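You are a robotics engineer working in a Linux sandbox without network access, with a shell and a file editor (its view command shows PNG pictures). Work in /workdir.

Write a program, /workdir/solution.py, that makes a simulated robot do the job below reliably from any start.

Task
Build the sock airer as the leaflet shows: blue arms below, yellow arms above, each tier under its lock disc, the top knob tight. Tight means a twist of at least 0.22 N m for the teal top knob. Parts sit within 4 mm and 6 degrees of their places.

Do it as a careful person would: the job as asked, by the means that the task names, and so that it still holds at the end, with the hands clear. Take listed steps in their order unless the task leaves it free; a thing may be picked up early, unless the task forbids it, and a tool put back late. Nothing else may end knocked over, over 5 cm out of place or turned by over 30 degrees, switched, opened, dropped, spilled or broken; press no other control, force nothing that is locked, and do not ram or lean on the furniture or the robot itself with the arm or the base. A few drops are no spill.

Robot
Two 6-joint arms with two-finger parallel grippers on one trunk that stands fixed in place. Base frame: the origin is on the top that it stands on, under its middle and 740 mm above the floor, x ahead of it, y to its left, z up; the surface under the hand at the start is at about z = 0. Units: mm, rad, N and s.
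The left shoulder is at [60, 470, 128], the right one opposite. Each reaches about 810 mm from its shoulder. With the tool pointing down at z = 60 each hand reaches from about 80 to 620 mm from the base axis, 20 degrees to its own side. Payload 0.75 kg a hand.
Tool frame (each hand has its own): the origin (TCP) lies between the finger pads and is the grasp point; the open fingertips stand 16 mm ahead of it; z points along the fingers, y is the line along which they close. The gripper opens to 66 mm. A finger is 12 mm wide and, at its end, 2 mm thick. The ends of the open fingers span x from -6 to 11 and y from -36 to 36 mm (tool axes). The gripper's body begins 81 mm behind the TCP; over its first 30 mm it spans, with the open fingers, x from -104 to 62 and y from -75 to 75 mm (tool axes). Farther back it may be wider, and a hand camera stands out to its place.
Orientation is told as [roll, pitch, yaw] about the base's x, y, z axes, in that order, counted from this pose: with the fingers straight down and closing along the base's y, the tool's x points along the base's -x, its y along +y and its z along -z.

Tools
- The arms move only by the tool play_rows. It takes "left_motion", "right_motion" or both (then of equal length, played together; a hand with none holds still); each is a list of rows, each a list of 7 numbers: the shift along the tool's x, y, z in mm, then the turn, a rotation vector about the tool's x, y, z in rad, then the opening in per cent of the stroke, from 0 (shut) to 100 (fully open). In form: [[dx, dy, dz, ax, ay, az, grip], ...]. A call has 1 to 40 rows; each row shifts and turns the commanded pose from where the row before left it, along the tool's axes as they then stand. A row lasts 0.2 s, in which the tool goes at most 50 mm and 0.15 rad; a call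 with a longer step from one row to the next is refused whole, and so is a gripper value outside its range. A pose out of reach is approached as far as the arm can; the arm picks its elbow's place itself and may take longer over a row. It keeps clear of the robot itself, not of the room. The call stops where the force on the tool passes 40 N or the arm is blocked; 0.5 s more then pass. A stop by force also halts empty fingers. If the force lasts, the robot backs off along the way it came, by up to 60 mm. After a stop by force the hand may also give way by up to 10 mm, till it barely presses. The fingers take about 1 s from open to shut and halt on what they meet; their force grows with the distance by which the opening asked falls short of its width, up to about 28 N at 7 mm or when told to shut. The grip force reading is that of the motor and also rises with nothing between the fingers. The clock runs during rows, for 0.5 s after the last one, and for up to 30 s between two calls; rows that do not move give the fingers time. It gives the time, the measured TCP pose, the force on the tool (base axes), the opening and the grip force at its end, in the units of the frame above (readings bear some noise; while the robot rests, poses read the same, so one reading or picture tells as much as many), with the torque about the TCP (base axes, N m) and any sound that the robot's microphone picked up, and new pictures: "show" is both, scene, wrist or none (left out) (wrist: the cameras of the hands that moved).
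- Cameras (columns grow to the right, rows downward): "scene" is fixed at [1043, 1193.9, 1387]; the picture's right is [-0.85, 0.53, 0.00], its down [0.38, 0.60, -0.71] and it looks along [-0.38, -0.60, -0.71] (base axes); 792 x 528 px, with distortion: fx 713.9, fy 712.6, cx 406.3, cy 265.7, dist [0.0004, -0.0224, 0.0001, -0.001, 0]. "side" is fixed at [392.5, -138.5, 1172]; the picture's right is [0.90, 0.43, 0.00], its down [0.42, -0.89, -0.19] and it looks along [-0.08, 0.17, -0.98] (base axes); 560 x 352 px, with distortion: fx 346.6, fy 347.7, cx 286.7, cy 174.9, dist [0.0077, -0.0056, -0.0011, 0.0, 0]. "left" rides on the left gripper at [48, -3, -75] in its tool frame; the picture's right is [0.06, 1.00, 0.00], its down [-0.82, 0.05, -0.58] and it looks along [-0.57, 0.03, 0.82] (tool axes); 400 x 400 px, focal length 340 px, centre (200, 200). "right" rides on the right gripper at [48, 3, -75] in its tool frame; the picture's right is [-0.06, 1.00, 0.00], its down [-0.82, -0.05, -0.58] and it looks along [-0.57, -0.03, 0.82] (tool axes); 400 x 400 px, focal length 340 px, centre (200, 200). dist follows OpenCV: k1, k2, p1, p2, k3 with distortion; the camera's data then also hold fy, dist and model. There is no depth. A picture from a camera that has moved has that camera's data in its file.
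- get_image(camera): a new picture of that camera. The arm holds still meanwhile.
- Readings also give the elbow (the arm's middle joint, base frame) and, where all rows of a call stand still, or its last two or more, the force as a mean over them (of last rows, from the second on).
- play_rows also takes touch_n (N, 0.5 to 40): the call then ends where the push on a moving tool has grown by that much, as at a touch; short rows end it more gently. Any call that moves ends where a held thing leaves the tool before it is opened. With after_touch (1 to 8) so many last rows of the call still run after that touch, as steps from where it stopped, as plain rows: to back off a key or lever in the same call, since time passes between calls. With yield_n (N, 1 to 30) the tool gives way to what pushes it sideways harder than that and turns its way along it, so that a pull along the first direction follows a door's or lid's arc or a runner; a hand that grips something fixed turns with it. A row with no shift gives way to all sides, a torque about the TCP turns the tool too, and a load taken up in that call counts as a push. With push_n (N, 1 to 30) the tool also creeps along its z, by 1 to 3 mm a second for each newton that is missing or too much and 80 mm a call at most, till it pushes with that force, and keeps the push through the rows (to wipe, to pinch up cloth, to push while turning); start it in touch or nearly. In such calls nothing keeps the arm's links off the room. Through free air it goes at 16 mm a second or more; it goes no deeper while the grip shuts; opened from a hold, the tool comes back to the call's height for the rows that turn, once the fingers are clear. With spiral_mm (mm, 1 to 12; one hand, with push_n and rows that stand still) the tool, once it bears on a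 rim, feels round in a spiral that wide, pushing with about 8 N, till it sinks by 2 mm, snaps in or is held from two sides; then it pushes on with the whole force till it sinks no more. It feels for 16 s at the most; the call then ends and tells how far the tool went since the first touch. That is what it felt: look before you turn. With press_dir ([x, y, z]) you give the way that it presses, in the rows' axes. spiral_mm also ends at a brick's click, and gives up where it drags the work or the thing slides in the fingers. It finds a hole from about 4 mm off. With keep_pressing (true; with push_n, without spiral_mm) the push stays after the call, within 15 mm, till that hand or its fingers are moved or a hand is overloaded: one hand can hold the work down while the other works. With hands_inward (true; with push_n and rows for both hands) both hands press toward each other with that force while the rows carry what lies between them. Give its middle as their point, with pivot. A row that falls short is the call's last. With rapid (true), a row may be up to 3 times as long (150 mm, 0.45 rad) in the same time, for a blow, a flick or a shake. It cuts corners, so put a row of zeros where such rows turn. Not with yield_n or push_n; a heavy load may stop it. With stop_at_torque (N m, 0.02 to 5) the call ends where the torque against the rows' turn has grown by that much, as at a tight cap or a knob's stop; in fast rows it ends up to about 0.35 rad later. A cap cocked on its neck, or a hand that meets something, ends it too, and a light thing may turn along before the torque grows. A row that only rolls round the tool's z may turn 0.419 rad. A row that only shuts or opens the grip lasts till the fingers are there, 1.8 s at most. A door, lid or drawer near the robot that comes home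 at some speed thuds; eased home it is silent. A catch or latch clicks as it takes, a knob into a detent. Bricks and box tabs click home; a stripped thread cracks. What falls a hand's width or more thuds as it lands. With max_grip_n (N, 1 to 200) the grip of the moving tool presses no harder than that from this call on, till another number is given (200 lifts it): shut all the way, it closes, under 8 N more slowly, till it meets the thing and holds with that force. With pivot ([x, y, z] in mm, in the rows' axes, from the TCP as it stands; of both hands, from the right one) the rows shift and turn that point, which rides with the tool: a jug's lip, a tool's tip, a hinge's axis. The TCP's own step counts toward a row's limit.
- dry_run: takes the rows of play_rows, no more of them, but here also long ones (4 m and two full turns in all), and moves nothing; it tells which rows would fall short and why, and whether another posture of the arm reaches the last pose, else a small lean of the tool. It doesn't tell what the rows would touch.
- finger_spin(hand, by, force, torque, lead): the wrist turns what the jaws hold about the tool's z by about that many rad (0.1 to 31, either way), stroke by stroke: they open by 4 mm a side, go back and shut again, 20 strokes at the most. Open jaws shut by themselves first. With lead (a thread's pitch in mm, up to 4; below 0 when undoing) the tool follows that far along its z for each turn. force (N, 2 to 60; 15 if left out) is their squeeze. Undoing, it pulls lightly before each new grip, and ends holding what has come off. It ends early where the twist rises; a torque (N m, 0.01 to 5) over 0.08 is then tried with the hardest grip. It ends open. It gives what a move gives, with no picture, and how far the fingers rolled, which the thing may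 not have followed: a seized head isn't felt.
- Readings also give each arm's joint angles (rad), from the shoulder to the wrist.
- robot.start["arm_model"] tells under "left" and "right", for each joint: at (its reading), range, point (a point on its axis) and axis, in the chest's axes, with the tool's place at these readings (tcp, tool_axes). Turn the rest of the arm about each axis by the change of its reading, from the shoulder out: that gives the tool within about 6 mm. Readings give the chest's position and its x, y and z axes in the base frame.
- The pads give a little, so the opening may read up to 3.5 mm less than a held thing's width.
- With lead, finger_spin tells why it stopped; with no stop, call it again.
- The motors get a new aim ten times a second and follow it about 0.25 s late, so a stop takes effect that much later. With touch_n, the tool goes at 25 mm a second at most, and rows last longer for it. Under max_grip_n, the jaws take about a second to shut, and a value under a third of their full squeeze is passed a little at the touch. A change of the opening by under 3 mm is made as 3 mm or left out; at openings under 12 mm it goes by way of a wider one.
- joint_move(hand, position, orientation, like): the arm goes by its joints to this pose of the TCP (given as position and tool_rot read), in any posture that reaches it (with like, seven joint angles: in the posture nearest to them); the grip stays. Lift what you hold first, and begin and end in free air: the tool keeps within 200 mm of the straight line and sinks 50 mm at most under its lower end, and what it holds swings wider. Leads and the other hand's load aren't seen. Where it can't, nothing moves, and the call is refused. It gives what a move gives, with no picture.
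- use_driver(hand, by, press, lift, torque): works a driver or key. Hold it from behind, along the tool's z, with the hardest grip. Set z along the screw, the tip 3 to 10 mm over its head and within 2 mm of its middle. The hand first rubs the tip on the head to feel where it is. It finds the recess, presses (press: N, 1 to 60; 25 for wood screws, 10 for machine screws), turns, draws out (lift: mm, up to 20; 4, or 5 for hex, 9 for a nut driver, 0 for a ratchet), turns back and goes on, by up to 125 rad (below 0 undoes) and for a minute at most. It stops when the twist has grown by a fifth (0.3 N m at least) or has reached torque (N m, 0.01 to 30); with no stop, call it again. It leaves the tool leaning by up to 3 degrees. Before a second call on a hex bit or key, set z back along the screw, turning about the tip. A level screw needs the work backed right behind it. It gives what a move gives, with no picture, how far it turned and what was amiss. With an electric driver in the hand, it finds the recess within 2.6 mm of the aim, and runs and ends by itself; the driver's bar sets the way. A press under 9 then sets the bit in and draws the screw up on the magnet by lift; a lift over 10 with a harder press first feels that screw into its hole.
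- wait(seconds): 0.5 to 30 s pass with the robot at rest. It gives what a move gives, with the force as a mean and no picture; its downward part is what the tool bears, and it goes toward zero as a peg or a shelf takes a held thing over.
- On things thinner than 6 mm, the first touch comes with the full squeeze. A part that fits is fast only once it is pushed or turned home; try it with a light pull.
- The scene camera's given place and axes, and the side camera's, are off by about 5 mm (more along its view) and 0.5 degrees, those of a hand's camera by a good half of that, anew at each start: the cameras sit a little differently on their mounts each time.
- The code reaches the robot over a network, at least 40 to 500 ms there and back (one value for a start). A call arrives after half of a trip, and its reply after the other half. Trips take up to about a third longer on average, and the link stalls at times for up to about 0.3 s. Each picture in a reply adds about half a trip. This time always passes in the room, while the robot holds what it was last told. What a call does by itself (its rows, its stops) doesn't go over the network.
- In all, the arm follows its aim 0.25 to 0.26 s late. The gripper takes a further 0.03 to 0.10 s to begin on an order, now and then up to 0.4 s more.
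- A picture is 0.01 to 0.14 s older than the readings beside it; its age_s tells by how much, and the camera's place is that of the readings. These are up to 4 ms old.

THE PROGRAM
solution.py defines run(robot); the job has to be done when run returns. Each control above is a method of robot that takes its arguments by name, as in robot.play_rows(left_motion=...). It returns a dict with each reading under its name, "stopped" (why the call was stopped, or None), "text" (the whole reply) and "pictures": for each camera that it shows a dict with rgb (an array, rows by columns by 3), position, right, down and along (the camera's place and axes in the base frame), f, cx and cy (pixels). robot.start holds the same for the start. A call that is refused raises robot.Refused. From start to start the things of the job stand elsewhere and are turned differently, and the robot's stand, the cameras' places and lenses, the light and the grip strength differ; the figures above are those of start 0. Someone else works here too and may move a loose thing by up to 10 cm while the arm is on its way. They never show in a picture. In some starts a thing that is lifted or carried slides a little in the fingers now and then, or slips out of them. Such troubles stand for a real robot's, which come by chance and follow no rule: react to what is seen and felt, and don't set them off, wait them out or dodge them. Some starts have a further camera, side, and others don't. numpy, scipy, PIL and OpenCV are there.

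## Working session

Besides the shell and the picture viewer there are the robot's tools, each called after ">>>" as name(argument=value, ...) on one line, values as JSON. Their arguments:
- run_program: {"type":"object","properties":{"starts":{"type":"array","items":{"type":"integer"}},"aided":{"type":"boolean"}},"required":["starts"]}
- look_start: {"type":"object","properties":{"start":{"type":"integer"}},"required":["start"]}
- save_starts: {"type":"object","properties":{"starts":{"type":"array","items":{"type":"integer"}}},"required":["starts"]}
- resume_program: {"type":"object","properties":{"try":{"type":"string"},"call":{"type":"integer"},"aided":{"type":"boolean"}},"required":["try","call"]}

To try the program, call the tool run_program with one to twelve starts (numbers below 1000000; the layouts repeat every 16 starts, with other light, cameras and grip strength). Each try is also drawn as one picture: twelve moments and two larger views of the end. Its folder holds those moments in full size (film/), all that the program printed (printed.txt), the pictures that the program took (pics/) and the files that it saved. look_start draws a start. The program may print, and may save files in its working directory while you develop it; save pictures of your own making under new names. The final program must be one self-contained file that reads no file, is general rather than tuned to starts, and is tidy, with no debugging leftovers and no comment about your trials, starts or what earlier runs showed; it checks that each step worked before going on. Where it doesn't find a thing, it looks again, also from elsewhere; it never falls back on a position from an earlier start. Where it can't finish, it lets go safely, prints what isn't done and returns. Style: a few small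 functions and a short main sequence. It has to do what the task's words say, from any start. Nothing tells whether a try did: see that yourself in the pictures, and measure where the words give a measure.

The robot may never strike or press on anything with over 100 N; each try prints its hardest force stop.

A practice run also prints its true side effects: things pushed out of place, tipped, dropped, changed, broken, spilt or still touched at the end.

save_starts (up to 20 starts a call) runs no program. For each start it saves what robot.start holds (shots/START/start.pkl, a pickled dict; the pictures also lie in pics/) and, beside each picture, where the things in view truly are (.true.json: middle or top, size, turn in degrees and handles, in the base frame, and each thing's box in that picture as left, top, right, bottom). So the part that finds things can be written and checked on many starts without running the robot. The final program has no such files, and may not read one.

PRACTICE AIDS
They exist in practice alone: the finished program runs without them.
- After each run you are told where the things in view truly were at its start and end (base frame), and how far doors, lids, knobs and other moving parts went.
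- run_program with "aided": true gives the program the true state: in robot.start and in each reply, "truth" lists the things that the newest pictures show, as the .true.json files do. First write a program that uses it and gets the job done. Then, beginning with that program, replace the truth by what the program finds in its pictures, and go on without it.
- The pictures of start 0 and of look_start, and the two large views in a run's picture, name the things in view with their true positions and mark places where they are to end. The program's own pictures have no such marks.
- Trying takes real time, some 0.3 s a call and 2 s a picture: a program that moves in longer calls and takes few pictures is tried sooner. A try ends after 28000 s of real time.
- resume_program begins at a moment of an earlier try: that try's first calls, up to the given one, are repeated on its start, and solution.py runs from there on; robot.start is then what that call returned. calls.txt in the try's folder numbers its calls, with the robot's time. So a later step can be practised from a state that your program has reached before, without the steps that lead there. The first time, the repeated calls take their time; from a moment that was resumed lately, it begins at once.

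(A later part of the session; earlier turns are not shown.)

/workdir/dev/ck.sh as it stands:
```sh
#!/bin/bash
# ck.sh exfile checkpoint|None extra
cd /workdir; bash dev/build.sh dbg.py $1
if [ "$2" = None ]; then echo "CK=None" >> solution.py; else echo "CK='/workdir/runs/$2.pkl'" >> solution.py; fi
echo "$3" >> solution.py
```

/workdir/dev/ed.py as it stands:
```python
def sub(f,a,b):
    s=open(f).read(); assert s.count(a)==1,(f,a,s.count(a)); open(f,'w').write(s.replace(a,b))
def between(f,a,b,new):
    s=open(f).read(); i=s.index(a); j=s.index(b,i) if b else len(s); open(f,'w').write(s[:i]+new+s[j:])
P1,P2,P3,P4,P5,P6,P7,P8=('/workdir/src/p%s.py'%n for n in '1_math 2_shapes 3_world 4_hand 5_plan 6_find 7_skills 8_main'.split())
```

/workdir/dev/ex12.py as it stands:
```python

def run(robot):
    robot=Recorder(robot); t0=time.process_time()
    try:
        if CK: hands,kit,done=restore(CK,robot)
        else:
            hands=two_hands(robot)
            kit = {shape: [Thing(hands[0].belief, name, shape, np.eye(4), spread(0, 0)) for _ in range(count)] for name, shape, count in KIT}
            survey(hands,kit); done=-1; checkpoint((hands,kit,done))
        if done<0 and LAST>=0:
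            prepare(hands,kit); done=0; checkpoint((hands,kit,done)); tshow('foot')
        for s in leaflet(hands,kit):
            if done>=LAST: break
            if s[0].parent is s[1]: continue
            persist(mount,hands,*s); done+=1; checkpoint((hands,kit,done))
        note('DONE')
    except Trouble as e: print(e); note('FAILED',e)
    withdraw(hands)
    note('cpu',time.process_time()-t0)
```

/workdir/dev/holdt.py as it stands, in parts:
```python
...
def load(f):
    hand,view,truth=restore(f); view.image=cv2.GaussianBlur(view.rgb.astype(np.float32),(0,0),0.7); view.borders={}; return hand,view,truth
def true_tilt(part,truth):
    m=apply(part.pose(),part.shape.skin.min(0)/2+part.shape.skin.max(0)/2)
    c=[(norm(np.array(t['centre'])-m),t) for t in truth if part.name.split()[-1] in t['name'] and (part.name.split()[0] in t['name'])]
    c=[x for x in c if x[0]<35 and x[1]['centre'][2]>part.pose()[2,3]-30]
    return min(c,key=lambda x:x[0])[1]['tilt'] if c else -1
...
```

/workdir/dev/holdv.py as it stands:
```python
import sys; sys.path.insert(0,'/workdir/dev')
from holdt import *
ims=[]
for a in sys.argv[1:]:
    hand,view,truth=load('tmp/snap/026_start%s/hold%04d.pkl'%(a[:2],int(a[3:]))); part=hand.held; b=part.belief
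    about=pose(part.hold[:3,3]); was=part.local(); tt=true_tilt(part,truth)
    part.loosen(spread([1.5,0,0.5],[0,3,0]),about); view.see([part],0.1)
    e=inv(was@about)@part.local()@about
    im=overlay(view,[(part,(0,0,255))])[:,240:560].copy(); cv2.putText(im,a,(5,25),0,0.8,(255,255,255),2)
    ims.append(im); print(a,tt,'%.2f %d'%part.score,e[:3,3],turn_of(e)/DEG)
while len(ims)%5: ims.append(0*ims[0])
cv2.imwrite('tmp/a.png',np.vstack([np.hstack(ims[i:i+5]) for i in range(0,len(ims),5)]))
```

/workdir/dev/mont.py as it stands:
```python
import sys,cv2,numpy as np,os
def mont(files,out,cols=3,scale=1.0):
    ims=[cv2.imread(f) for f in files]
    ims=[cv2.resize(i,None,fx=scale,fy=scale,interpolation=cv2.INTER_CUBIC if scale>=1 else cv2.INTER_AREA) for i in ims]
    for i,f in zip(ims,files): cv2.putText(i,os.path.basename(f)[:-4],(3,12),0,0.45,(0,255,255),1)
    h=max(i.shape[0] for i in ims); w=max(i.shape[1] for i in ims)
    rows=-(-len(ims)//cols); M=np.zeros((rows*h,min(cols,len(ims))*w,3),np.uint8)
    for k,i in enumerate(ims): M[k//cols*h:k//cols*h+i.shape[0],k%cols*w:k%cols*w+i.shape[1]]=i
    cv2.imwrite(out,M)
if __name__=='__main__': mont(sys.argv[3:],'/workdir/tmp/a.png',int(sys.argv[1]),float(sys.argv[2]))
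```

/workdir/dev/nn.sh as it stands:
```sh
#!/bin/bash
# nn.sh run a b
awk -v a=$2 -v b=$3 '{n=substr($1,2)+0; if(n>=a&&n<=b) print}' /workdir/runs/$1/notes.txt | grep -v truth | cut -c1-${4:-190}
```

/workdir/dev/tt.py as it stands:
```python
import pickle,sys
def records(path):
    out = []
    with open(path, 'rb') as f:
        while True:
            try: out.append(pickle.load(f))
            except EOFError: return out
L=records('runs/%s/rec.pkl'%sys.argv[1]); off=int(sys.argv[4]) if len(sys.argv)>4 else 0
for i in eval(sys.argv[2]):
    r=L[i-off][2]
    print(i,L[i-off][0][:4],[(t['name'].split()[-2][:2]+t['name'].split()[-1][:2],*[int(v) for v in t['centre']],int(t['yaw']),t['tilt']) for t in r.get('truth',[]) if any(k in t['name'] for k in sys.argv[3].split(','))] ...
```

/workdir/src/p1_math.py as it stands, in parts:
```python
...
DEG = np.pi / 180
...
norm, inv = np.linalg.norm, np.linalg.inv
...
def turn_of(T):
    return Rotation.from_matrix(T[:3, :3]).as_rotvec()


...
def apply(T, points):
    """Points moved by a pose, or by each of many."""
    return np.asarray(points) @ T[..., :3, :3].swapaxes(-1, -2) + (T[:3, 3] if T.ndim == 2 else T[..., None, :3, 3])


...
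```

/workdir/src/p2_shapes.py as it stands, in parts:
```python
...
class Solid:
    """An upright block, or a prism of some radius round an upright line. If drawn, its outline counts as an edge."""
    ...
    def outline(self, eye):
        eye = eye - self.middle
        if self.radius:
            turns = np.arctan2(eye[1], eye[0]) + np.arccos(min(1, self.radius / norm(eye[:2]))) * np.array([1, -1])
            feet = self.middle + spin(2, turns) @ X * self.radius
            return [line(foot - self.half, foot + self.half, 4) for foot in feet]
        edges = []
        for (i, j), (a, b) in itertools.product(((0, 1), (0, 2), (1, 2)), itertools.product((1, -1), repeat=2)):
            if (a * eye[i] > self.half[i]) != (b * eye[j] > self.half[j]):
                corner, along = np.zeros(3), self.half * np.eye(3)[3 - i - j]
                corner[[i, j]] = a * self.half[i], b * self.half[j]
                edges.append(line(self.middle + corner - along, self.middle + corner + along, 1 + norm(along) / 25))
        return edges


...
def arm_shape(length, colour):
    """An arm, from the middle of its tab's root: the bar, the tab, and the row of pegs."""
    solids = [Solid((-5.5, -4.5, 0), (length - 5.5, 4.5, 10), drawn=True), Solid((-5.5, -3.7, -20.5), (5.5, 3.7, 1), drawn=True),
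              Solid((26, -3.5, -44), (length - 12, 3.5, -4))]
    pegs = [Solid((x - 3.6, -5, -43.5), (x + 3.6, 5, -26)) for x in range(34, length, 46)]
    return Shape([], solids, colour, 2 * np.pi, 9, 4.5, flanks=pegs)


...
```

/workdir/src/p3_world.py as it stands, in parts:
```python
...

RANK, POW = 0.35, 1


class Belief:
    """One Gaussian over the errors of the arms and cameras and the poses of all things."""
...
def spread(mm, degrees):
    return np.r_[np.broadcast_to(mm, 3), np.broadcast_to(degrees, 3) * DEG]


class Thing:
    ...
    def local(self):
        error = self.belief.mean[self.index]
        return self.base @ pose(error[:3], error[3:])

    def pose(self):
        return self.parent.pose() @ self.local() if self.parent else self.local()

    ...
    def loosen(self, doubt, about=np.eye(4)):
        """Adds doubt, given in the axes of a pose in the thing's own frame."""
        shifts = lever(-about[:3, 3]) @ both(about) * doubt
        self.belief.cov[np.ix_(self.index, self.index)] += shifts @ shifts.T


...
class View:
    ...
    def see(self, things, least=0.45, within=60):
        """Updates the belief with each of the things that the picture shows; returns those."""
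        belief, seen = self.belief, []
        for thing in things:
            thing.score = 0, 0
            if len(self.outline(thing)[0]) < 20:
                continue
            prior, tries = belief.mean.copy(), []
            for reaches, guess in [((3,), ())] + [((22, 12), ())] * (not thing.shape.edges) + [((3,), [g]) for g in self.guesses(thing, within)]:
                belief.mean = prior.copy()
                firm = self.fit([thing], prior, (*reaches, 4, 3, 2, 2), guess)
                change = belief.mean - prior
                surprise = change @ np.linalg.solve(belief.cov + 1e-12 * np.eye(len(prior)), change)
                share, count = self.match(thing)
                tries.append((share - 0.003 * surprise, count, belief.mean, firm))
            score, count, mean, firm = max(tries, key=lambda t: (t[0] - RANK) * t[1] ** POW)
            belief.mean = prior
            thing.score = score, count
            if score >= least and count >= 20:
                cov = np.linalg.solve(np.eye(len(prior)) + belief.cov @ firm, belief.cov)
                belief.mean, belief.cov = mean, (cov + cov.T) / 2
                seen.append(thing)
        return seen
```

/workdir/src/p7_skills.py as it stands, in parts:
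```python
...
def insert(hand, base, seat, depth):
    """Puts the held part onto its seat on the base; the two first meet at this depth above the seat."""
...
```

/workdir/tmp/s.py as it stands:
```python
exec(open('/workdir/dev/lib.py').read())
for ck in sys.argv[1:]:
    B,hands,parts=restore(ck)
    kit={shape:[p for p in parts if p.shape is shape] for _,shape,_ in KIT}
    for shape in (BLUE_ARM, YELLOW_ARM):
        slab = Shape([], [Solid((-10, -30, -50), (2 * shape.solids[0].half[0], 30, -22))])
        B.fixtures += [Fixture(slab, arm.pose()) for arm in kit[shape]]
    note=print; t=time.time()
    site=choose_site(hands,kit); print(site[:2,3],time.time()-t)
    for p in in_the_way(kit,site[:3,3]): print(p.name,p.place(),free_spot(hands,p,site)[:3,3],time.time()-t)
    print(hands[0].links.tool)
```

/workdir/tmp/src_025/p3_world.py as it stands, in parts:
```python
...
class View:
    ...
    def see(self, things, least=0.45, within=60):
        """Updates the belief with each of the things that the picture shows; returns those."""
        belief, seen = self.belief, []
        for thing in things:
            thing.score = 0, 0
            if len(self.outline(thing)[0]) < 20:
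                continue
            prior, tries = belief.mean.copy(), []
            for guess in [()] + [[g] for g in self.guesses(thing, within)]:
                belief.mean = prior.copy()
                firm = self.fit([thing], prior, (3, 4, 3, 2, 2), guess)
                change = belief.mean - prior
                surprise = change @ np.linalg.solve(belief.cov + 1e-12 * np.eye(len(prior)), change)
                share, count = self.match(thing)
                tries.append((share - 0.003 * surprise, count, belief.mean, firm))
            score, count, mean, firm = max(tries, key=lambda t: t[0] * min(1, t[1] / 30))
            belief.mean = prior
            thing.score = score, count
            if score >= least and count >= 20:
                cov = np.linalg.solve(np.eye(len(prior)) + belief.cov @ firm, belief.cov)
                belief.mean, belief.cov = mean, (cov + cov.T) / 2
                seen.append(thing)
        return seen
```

```bash
cd /workdir; python3 - <<'EOF'
import sys; sys.path.insert(0,'dev')
from ed import *
sub(P2,"Solid((-5.5, -4.5, 0), (length - 5.5, 4.5, 10), drawn=True), Solid((-5.5, -3.7, -20.5), (5.5, 3.7, 1), drawn=True)","Solid((-5.8, -4.85, 0), (length - 5.8, 4.85, 9.8), drawn=True), Solid((-5.8, -4, -20.5), (5.8, 4, 1), drawn=True)")
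EOF
bash dev/ck.sh ex12.py None "LAST=20"
python3 dev/holdv.py 22/511 22/514 22/528 30/637 22/559 22/456 22/485 30/309 22/216 22/270
cat > dev/holdu.py <<'EOF'
import sys; sys.path.insert(0,'/workdir/dev')
from holdt import *
for f in sorted(sum([glob.glob('tmp/snap/%s'%a) for a in sys.argv[1:]],[])):
    hand,view,truth=load(f); part=hand.held; b=part.belief
    if 'arm' not in part.name: continue
    before=b.mean.copy(),b.cov.copy(); was=part.local(); out=[]
    tt=true_tilt(part,truth); about=pose(part.hold[:3,3])
    for d in (spread([1.5,0,0.5],[0,0.5,0]),spread([0.7,0,0.7],[0,5,0])):
        b.mean,b.cov=before[0].copy(),before[1].copy(); part.loosen(d,about); view.see([part],0.1)
        e=inv(was@about)@part.local()@about
        out.append((part.score[0],part.score[1],e[0,3],e[2,3],turn_of(e)[1]/DEG,apply(inv(was)@part.local(),[0,0,-20])[0]))
    print(f[18:20],f[-8:-4],part.name[0],'%2d'%tt,*['| %.2f %3d %4.1f %4.1f %4.1f tip %4.1f'%o for o in out],flush=True)
EOF
(python3 dev/holdu.py '026_start22/hold*' > tmp/h22.txt &); python3 dev/holdu.py '026_start30/hold*'; sleep 5; cat tmp/h22.txt
```

```text
22/511 0 0.91 44 [-0.01 -0.01 -0.02] [ 0.13  2.71 -0.22]
22/514 1 0.95 42 [-0.28  0.03  0.05] [-0.06  2.62  0.  ]
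22/528 7 0.90 34 [-3.14  0.06 -0.01] [ 0.01  0.11 -0.05]
30/637 -1 0.96 58 [-0.57  0.02  0.11] [ 0.03  3.93 -0.12]
22/559 13 0.77 42 [-1.72 -0.02 -0.02] [-0.23  4.68 -0.01]
22/456 -1 1.00 30 [ 0.44  0.08 -0.02] [-0.03 -0.14  0.02]
22/485 -1 1.00 30 [-0.57  0.09  0.01] [-0.01 -0.64  0.01]
30/309 0 0.91 73 [-1.09 -0.01 -0.04] [-0.05  2.36  0.03]
22/216 0 0.98 109 [-1.47 -0.11 -0.26] [-0.18 -0.49 -0.02]
22/270 0 0.98 110 [-2.08 -0.01  0.15] [-0.16 -0.34  0.04]
30 0252 b  0 | 0.94  95 -0.7 -0.1 -0.2 tip -0.7 | 0.94  95 -0.7 -0.3 -0.3 tip -0.5
30 0255 b  0 | 0.91  96  0.9 -0.1 -0.1 tip  0.9 | 0.94  96 -0.4  0.1 -0.3 tip -0.3
30 0279 b  1 | 0.92  97 -0.4 -0.1 -0.2 tip -0.3 | 0.97  97 -0.4 -0.3 -0.4 tip -0.2
30 0282 b  1 | 0.92  98  1.0 -0.2 -0.0 tip  1.0 | 0.93  99  0.7 -0.3 -0.3 tip  0.8
30 0305 b  0 | 0.93  71 -0.6  0.1  0.0 tip -0.7 | 1.00  72 -0.3  0.0  1.0 tip -0.7
30 0309 b  0 | 0.81  67 -0.9  0.0 -0.3 tip -0.7 | 0.91  73 -0.7 -0.1  2.9 tip -1.9
30 0323 b  3 | 0.90  69 -2.6 -0.0  0.4 tip -2.8 | 0.86  77 -1.2 -0.3  4.7 tip -3.2
30 0338 b  5 | 0.89  66 -2.1 -0.0  0.3 tip -2.3 | 0.82  77 -1.1 -0.3  4.1 tip -2.8
30 0354 b  6 | 0.84  70 -3.3 -0.1  0.8 tip -3.7 | 0.81  75 -0.7 -0.3  3.9 tip -2.4
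30 0386 b  0 | 0.92  68 -1.4 -0.1  0.6 tip -1.7 | 0.93  76 -0.9  0.2  2.1 tip -1.8
30 0389 b  1 | 0.97  66 -0.9  0.1 -0.9 tip -0.5 | 0.93  64 -0.8  0.0 -1.5 tip -0.2
30 0413 b  0 | 0.87  66 -0.0  0.0 -0.3 tip  0.1 | 0.94  76 -0.4 -0.0  2.1 tip -1.3
30 0416 b  2 | 0.84  64 -0.5  0.0 -0.1 tip -0.4 | 0.85  68 -0.6 -0.1  0.9 tip -0.9
30 0439 b  0 | 0.92  67 -1.8  0.0  0.2 tip -1.9 | 0.88  76 -0.7 -0.0  3.3 tip -2.0
30 0442 b  1 | 0.80  66 -1.4  0.0  0.1 tip -1.4 | 0.76  71  0.3  0.1  1.8 tip -0.5
30 0465 b  1 | 1.00  47  0.1  0.0 -0.0 tip  0.1 | 1.00  47  0.1  0.0 -0.1 tip  0.1
30 0468 b  2 | 0.94  47  0.2 -0.0 -0.0 tip  0.2 | 0.86  59  0.5  0.1  7.4 tip -2.5
30 0576 y -1 | 1.00  95  1.3  0.2 -0.0 tip  1.3 | 1.00  97  1.0  0.6  0.2 tip  0.9
30 0580 y -1 | 0.99  94  0.9  0.1  0.1 tip  0.9 | 1.00  94  0.6  0.4  0.3 tip  0.5
30 0604 y  0 | 1.00  40  0.4  0.0 -0.2 tip  0.5 | 1.00  39  0.4  0.0 -1.3 tip  0.9
30 0608 y  0 | 1.00  38  0.2  0.0 -0.2 tip  0.3 | 1.00  39  0.2  0.0 -1.9 tip  1.0
30 0632 y -1 | 0.87  53 -0.6 -0.0  0.1 tip -0.7 | 0.90  59 -0.1  0.2  3.8 tip -1.7
30 0637 y -1 | 0.85  53 -1.4 -0.0  0.4 tip -1.5 | 0.93  57 -0.3  0.1  4.9 tip -2.3
30 0650 y -1 | 0.82  53 -2.0 -0.1  0.2 tip -2.1 | 0.94  57 -0.6  0.1  5.6 tip -2.9
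30 0667 y -1 | 0.85  55 -2.0 -0.1  0.4 tip -2.2 | 0.80  56 -0.4 -0.0  4.8 tip -2.4
30 0679 y -1 | 0.85  55 -2.2 -0.1  0.3 tip -2.3 | 0.83  56 -0.7 -0.1  5.6 tip -3.0
30 0712 y -1 | 0.98  48 -0.0  0.1 -0.3 tip  0.1 | 0.90  60  0.7 -0.1  4.5 tip -1.2
30 0715 y -1 | 0.98  48 -0.7  0.1 -0.0 tip -0.7 | 0.97  47 -0.9  0.1 -0.5 tip -0.7
30 0739 y  0 | 1.00  44  0.6 -0.0  0.1 tip  0.6 | 1.00  44  0.5 -0.2  0.3 tip  0.4
30 0742 y  1 | 1.00  44  0.2  0.0  0.1 tip  0.2 | 1.00  45  0.3 -0.0  0.5 tip  0.0
30 0764 y  1 | 1.00  51  0.4  0.0  0.0 tip  0.4 | 1.00  51  0.4 -0.0  0.1 tip  0.3
30 0767 y  1 | 1.00  51  0.2  0.0  0.2 tip  0.1 | 1.00  52  0.2  0.0  1.8 tip -0.6
30 0792 y -1 | 1.00  63  0.5  0.2 -0.1 tip  0.5 | 1.00  62  0.4  0.2 -0.1 tip  0.5
30 0795 y -1 | 0.97  62  0.2  0.2 -0.1 tip  0.3 | 0.97  62  0.2  0.2 -0.3 tip  0.3
22 0216 b  0 | 0.95 111 -1.5 -0.1 -0.3 tip -1.3 | 0.98 112 -1.2 -0.5 -0.5 tip -1.0
22 0219 b  1 | 0.90 114 -0.3  0.1 -0.2 tip -0.2 | 0.92 114 -0.2  0.1 -0.5 tip  0.0
22 0242 b  0 | 0.95  22  0.3  0.0  0.0 tip  0.3 | 0.95  22  0.2 -0.1  0.1 tip  0.2
22 0245 b  1 | 0.91  22  0.0 -0.0  0.1 tip -0.0 | 1.00  22  0.1 -0.1  1.6 tip -0.5
22 0267 b  0 | 0.93 110 -0.4  0.0 -0.2 tip -0.3 | 0.99 110 -1.1 -0.3 -0.5 tip -0.8
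22 0270 b  0 | 0.98 112 -2.0  0.2 -0.2 tip -2.0 | 0.92 112 -1.5  0.1 -0.1 tip -1.4
22 0292 b  0 | 0.94  68  0.3 -0.0  0.1 tip  0.3 | 0.97  70  0.2 -0.1  1.9 tip -0.6
22 0295 b  1 | 0.85  66 -0.4 -0.0  0.1 tip -0.4 | 0.93  73 -0.3 -0.1  2.5 tip -1.4
22 0318 b  0 | 0.93  67  0.0  0.0  0.0 tip -0.0 | 0.98  70 -0.1 -0.0  1.7 tip -0.8
22 0320 b  1 | 0.84  64 -0.9 -0.0  0.0 tip -0.9 | 0.79  70 -0.4 -0.1  1.8 tip -1.2
22 0344 b  0 | 1.00  47  0.0  0.0  0.1 tip  0.0 | 1.00  48  0.0  0.0  0.4 tip -0.1
22 0347 b  2 | 0.89  47  0.1  0.0 -0.0 tip  0.2 | 0.96  46  0.1  0.0 -0.2 tip  0.2
22 0453 y -1 | 0.97  32  0.3  0.0  0.0 tip  0.3 | 0.96  36 -0.3  0.0  9.1 tip -3.9
22 0456 y -1 | 1.00  30  0.4 -0.0 -0.0 tip  0.4 | 1.00  30  0.4 -0.1 -0.2 tip  0.5
22 0482 y -1 | 1.00  31 -0.9  0.1 -0.1 tip -0.8 | 1.00  30 -0.8  0.2 -2.1 tip  0.1
22 0485 y -1 | 1.00  31 -0.6  0.0 -0.1 tip -0.5 | 0.91  42 -0.4 -0.1 12.3 tip -5.2
22 0511 y  0 | 1.00  35 -1.1 -0.0  0.0 tip -1.1 | 0.91  44  0.0 -0.0  2.9 tip -1.2
22 0514 y  1 | 0.92  39 -1.2  0.0  0.1 tip -1.2 | 0.95  42 -0.2  0.1  2.9 tip -1.4
22 0528 y  7 | 0.90  34 -3.1 -0.0 -0.0 tip -3.1 | 0.80  46 -0.2 -0.0  6.9 tip -3.1
22 0543 y  7 | 0.81  38 -0.4 -0.0  0.2 tip -0.5 | 0.82  46 -0.3 -0.0  7.5 tip -3.4
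22 0559 y 13 | 0.71  38  0.0 -0.1  0.1 tip  0.0 | 0.76  48 -0.8 -0.2  8.8 tip -4.3
22 0869 y 40 | 1.00  31 -0.1  0.0 -0.2 tip  0.0 | 1.00  31 -0.2  0.1 -1.1 tip  0.3
22 0887 y  0 | 1.00  39  0.3 -0.1  0.3 tip  0.1 | 1.00  40  0.2  0.0  3.1 tip -1.1
22 0891 y  4 | 0.97  39  0.8  0.1 -0.0 tip  0.8 | 0.95  45  0.6  0.4  4.9 tip -1.5
22 0914 y  1 | 0.98  46 -0.1  0.0 -0.2 tip -0.0 | 0.98  46 -0.2  0.1 -0.8 tip  0.2
22 0916 y  1 | 0.93  45  0.4  0.0  0.1 tip  0.4 | 0.89  45  0.4 -0.1  0.7 tip  0.1
22 0939 y  1 | 1.00  64  1.6 -0.5  0.2 tip  1.5 | 0.99  64  1.6 -0.3  0.6 tip  1.3
22 0943 y  1 | 1.00  63  0.4  0.2 -0.0 tip  0.4 | 1.00  63  0.3  0.2 -0.0 tip  0.3
22 0968 y -1 | 0.96  72  0.7  0.1  0.1 tip  0.7 | 0.96  72  0.7  0.4  0.2 tip  0.6
22 0971 y -1 | 0.90  73 -0.5  0.4 -0.1 tip -0.5 | 0.87  75 -0.3  0.3 -0.1 tip -0.2
```

View /workdir/tmp/a.png

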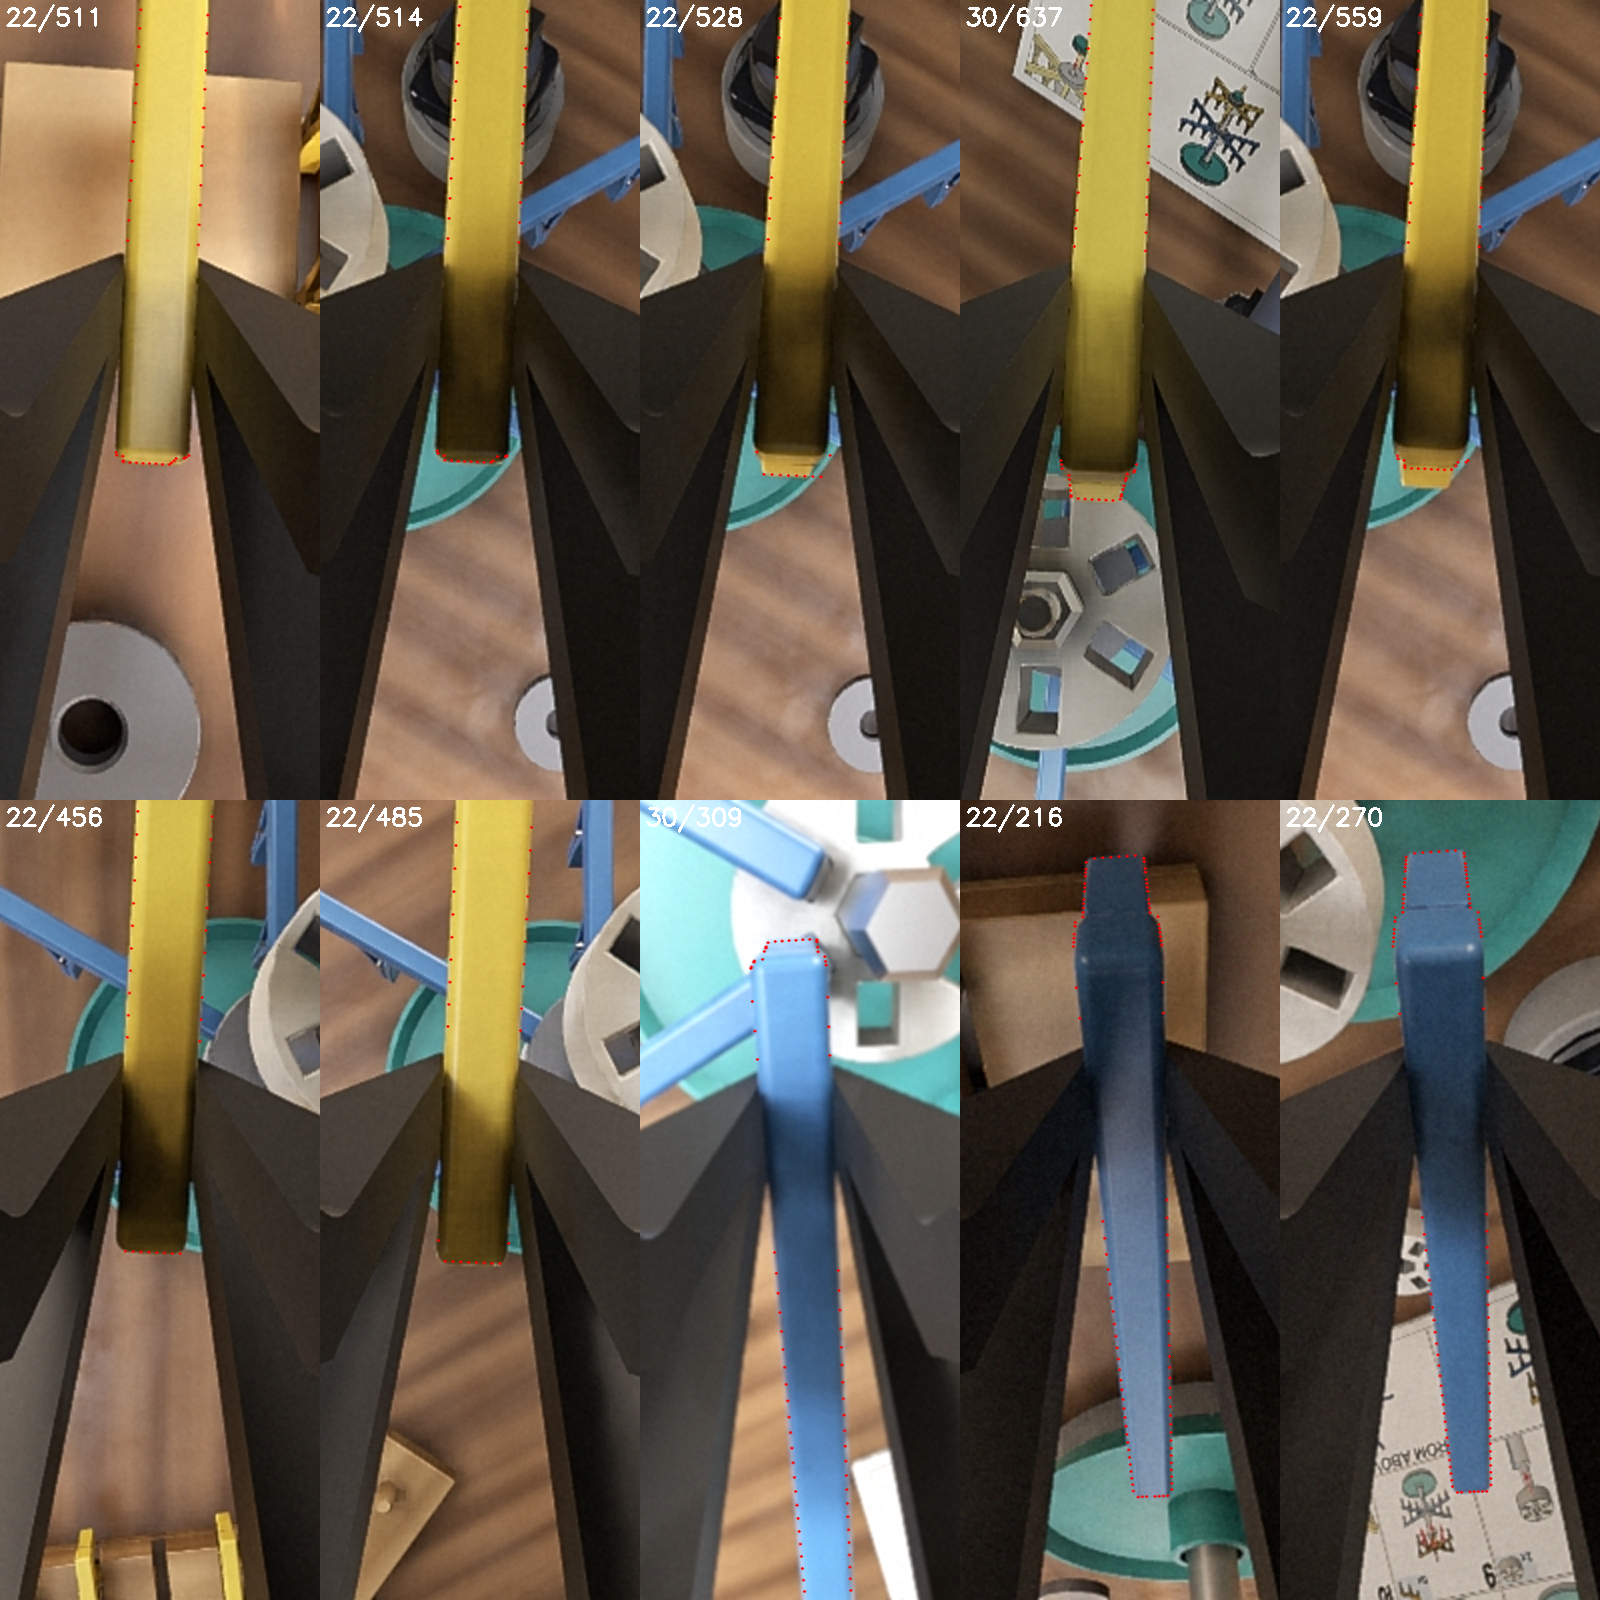

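```bash
cd /workdir; python3 - <<'EOF'
import sys; sys.path.insert(0,'dev')
from ed import *
sub(P3,"key=lambda t: (t[0] - RANK) * t[1] ** POW)","key=lambda t: t[0] * min(1, t[1] / 30))")
sub(P3,"RANK, POW = 0.35, 1\n\n\n","")
sub(P2,"1 + norm(along) / 25))","0.8 + norm(along) / 35))")
EOF
bash dev/nn.sh 026_start18 452 520 170 | grep -v "reach " | head -80
```

```text
[452]    stage 27.3 [-0.32 -1.17 -0.04] [0.5 3.4 0.7]
[453]    stage 19.3 [-0.22 -0.25  1.16] [0.3 6.  0.7]
[454]    stage -0.7 [-0.56 -0.01  1.08] [0.3 5.9 1.9]
[455]    stage -3.0 [0.65 1.86 2.81] [0.4 2.4 9.4]
[456] see right lock disc(0.98,71,0.3mm,0.1d)
[456] SEATED lock disc -0.4101926283634043 0
[459] see right lock disc(0.99,89,1.3mm,0.6d) long pole(0.89,45,0.9mm,0.3d) lock disc(0.99,89,1.3mm,0.6d)
[459] RESULT lock disc [-0.47  0.08  0.39] [ 0.34 -0.04 -0.  ]
[459] CHECKPOINT
[459] PLAN short pole left 0.13632597030249916 [ -0.    -6.92 123.25] 19.999999999999993 [0.   0.94 0.34]
[463] see left short pole(0.87,80,0.6mm,6.1d)
[466] see left short pole(0.76,81,0.6mm,2.5d)
[468] at grasp left t 1002.2 [ 71.97 299.57 138.94] err [ 1.26  0.12 -0.06] [ 0.12 -0.11  0.05] F [-0.3  0.5  2. ] T [ 0.07  0.03 -0.07] w 31.2
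[470] lifted left t 1005.6 [ 74.25 298.46 182.95]  F [ 0.3 -0.2 -3.9] T [-0.1  -0.02  0.  ] w 13.3
[471] see left !short pole(0.45,43,0.0mm,0.0d)
[471] see left !short pole(0.47,48,0.0mm,0.0d)
[471] TROUBLE lost hold of the short pole
[472] peek [-50.   0.  20.] 1.0
[474] see left short pole(0.52,43,0.9mm,0.2d)
[474] HOLD short pole [0.69 0.16 0.28] [-0.18 -0.04 -0.09]
[474] see left pole holder(1.00,108,0.3mm,0.0d)
[474] see left
[476]    stage 41 [ 1.9   0.67 -0.75]
[477]    stage 35 [ 1.88 -0.6   0.29]
[481]    stage 29.5 [-0.08 -0.27 -0.1 ]
[482]    stage 21.4 [ 1.47  0.   -0.23] [0.8 0.8 1.2]
[483]    stage 13.2 [-1.13 -5.08  5.4 ] [ 1.7  1.2 15.3]
[484]    WRIGGLE 12.6 [ 0.16 -5.74  4.81] [ 1.9 -0.2 11.6]
[485]    WRIGGLE 11.4 [-1.76 -5.99  4.73] [ 1.2 -0.4 15.9]
[486]    WRIGGLE 10.1 [-0.24 -5.94  4.75] [ 1.4 -0.2 12.5]
[487] peek [-50.   0.  20.] 1.0
[489] see left short pole(0.50,41,1.2mm,0.5d)
[489] HOLD short pole [-0.05 -0.06 -0.53] [ 0.06 -0.44  0.16]
[489] see left pole holder(0.97,160,3.3mm,1.2d)
[489] see left
[491]    stage 41 [-0.21  0.2   0.85]
[492]    stage 35 [ 0.22 -0.88  1.74]
[498]    stage 29.5 [ 0.73  1.74 -0.41]
[499]    stage 21.1 [-3.31 -1.87  0.99] [-0.6  1.8 19.7]
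[500]    stage 13.1 [-2.22 -1.24 -0.46] [-1.2  3.4 19.3]
[501]    stage 4.6 [-0.62 -0.83  1.12] [-1.   3.8 20.9]
[502]    stage -3.0 [ 0.28 -3.26  5.38] [ 1.3  6.9 36.4]
[503] see left !short pole(0.15,43,0.0mm,0.0d)
[503] see left !short pole(0.17,43,0.0mm,0.0d)
[503] see left short pole(0.60,36,7.4mm,1.6d)
[503] HOLD short pole [-2.73  0.35 -3.58] [ 0.   -1.6  -0.33]
[504] peek [-50.   0.   0.] 1.0
[506] see left short pole(0.51,35,0.1mm,0.1d)
[506] HOLD short pole [ 0.06 -0.05 -0.03] [-0.02  0.    0.1 ]
[506] see left pole holder(0.97,160,3.0mm,0.3d)
[506] see left
[508]    stage 41 [ 1.81  0.87 -3.57]
[509]    stage 35 [ 0.4  -0.63 -1.35]
[510]    stage 29.5 [-0.26 -0.32 -2.02]
[511]    stage 19.5 [ 1.09  0.63 -0.78] [ 0.1 -0.4  0.7]
[512]    stage 10.7 [-0.47  1.06 -0.49] [-0.1  0.   0.1]
[513]    stage -3.0 [-0.17 -0.87 -0.18] [-0.4 -0.2  0.7]
[514] see left short pole(0.65,33,0.1mm,0.1d)
[514] SEATED short pole -3.703066950355037 2
[517] see left short pole(0.88,80,1.9mm,1.3d) pole holder(0.99,109,2.0mm,0.1d) short pole(0.88,80,1.9mm,1.3d)
[517] RESULT short pole [ 0.04  0.04 -0.04] [ 0.03 -0.02 -1.38]
[517] PLAN short pole left 0.2329074512143498 [ -0.    -6.92 123.25] 19.999999999999993 [0.   0.94 0.34]
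[519] see left short pole(0.83,82,0.4mm,17.5d)
```

```bash
cd /workdir; R=runs/026_start18; ls $R/v04[67]* $R/v05[0-2]* | tr '\n' ' '; python3 dev/mont.py 2 1 $R/v0471_left.jpg $R/v0503_left.jpg; bash dev/nn.sh 026_start18 519 545 170 | grep -v "reach \|stage" | head -20; grep -h "HOLD\|see" runs/026_*/notes.txt | grep -B1 "HOLD .* pole" | grep -o "pole([0-9.]*" | cut -d'(' -f2 | sort -n | tr '\n' ' '
```

```text
runs/026_start18/v0463_left.jpg runs/026_start18/v0466_left.jpg runs/026_start18/v0471_left.jpg runs/026_start18/v0474_left.jpg runs/026_start18/v0503_left.jpg runs/026_start18/v0506_left.jpg runs/026_start18/v0514_left.jpg runs/026_start18/v0517_left.jpg runs/026_start18/v0519_left.jpg runs/026_start18/v0521_left.jpg runs/026_start18/v0526_left.jpg runs/026_start18/v0529_left.jpg [519] see left short pole(0.83,82,0.4mm,17.5d)
[521] see left short pole(0.88,86,0.6mm,1.9d)
[523] at grasp left t 1093.5 [ 72.95 299.94 138.14] err [ 0.1  -0.44 -0.49] [ 0.32 -0.15 -0.21] F [-1.   0.2  2.2] T [ 0.11  0.01 -0.01] w 31.2
[525] lifted left t 1096.8 [ 75.53 299.28 181.6 ]  F [ 0.1  0.5 -2.9] T [-0.13 -0.01  0.01] w 13.3
[526] see left short pole(0.94,40,1.3mm,0.7d)
[526] HOLD short pole [0.04 0.18 0.29] [0.27 0.46 0.42]
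[526] peek [-10. -20.   0.] 1.0
[529] see left short pole(0.78,41,0.5mm,0.3d)
[529] HOLD short pole [-0.1  -0.01  0.17] [ 0.15 -0.06  0.28]
[529] see left long pole(0.90,30,0.3mm,0.0d)
[529] see left lock disc(0.88,68,0.3mm,0.1d)
[539] see left short pole(0.90,41,0.2mm,0.0d)
[539] SEATED short pole -1.1870874212597187 0
[542] see left short pole(0.90,82,0.9mm,0.9d) lock disc(1.00,56,0.7mm,0.1d)
[542] RESULT short pole [-0.14  0.02 -0.21] [ 0.01 -0.25 -0.72]
[542] CHECKPOINT
[542] PLAN hub right 0.7310324187635182 [-9.67 -2.59 19.26] 40.00000000000001 [0.74 0.2  0.64]
[545] see right hub(0.94,150,1.3mm,0.0d)
0.50 0.51 0.52 0.56 0.60 0.71 0.73 0.75 0.76 0.78 0.78 0.78 0.79 0.79 0.80 0.83 0.83 0.84 0.85 0.86 0.88 0.88 0.89 0.89 0.90 0.91 0.91 0.92 0.93 0.93 0.94 0.94 0.95 0.95 0.95 0.96 0.96 0.97 0.97 0.98 0.98 0.98 0.98 
```

View /workdir/tmp/a.png

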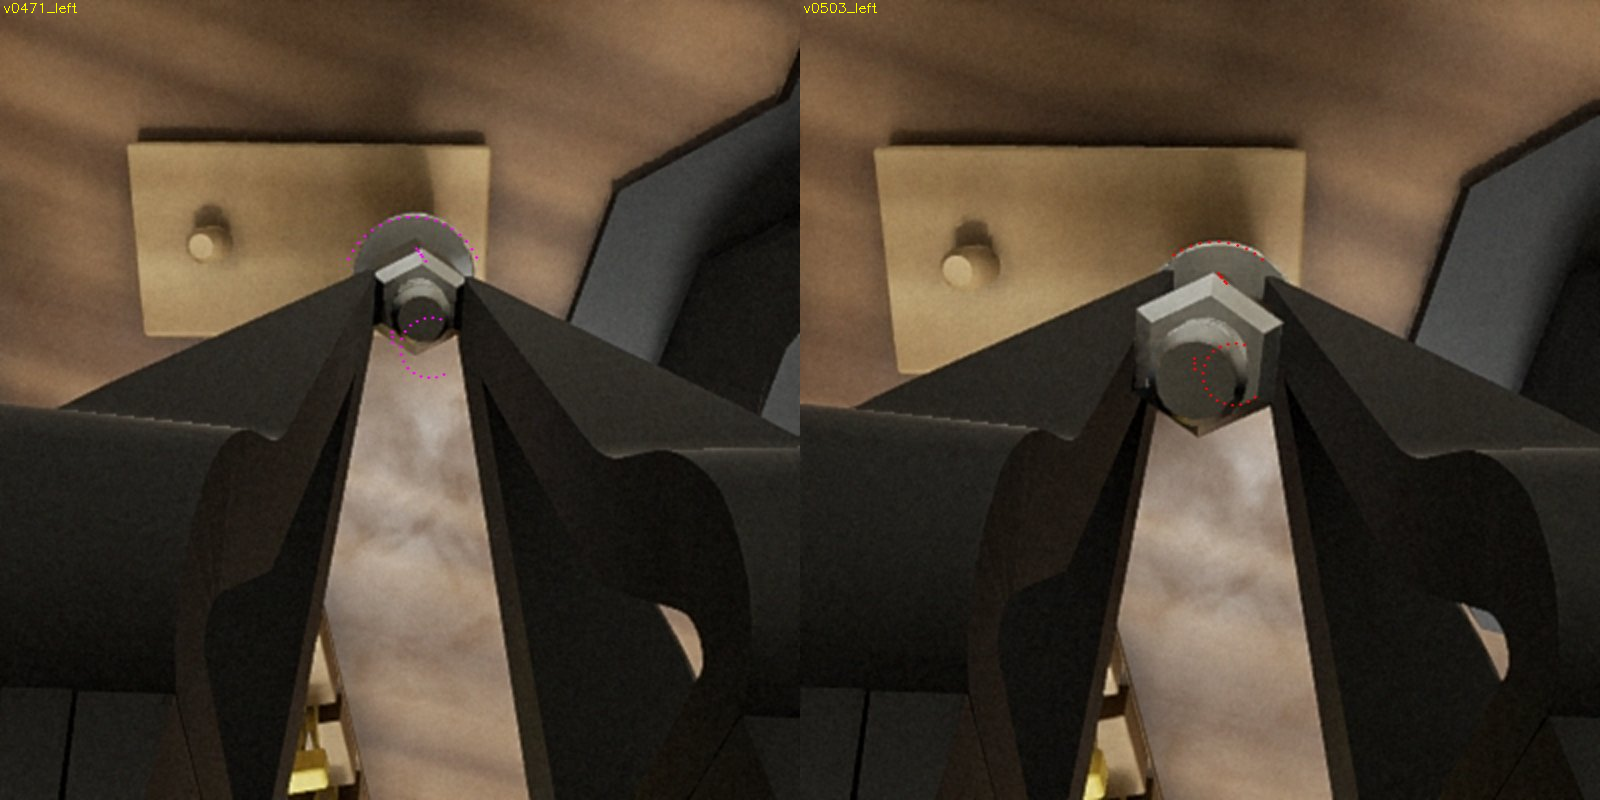

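```bash
cd /workdir; (python3 dev/snap.py 026_start18 > tmp/snap1.log 2>&1 &) ; (python3 dev/snap.py 026_start28 > tmp/snap2.log 2>&1 &); cat dev/body.py | head -40; python3 dev/tt.py 026_start23 "[243,245,300,1700]" "hub,disc,dish" | cut -c1-400
```

```text
import sys; sys.path.insert(0,'/workdir')
from solution import *
import glob,types
for d in sorted(glob.glob('runs/02[46]_*')):
    if not any('robot' in l and 'body' in l for l in open(d+'/notes.txt')): continue
    L=records(d+'/rec.pkl'); start=L[0][2]
    for i,(n,kw,r) in enumerate(L):
        if isinstance(r,dict) and "robot's body" in r.get('text',''):
            side='left' if 'left_motion' in kw else 'right'
            k=Linkage(start,side)
            T=pose(r[side+'_position'], Rotation.from_euler('xyz', r[side+'_tool_rot']).as_matrix() @ DOWN)
            q=k.inverse(T); e,w,T,_=k.chain(q)
            balls=np.vstack([(FINGER_BALLS+[0,33,0,0])*[1,s,1,1] for s in (1,-1)]+[BODY_BALLS])
            P=np.vstack([apply(T,balls[:,:3]),np.linspace(e,w,6)[:-1]]); R=np.r_[balls[:,3],np.full(5,42)]
            D=np.array([s.distance(P)-R for s in ROOM.solids]); a,b=np.unravel_index(D.argmin(),D.shape)
            t=r['text']; j=t.index('out of reach')
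            print(d[5:],i,side,len(kw[side+'_motion']),T[:3,3].round(),'q',q.round(2),'clear %.0f solid %d ball %d'%(D.min(),a,b),P[b].round(),t[j+48:j+56],t[t.index('short by'):][:16])
243 play [('drdi', 197, 49, 37, -56, 0), ('whhu', 439, -53, 12, -97, 0), ('lodi', 7, 251, 5, 77, 0), ('whhu', 407, -27, 29, 58, 137)]
245 play [('drdi', 197, 49, 37, -56, 0), ('whhu', 439, -53, 12, -97, 0), ('lodi', 7, 251, 5, 77, 0), ('whhu', 407, -27, 29, 58, 137)]
300 play [('drdi', 197, 49, 37, -56, 0), ('whhu', 439, -53, 12, -97, 0), ('lodi', 7, 251, 5, 77, 0), ('whhu', 407, -27, 29, 58, 137)]
1700 get_ [('drdi', 197, 49, 37, -56, 0), ('whhu', 439, -53, 12, -97, 0), ('lodi', 7, 251, 5, 77, 0), ('whhu', 407, -27, 29, 58, 137)]
```

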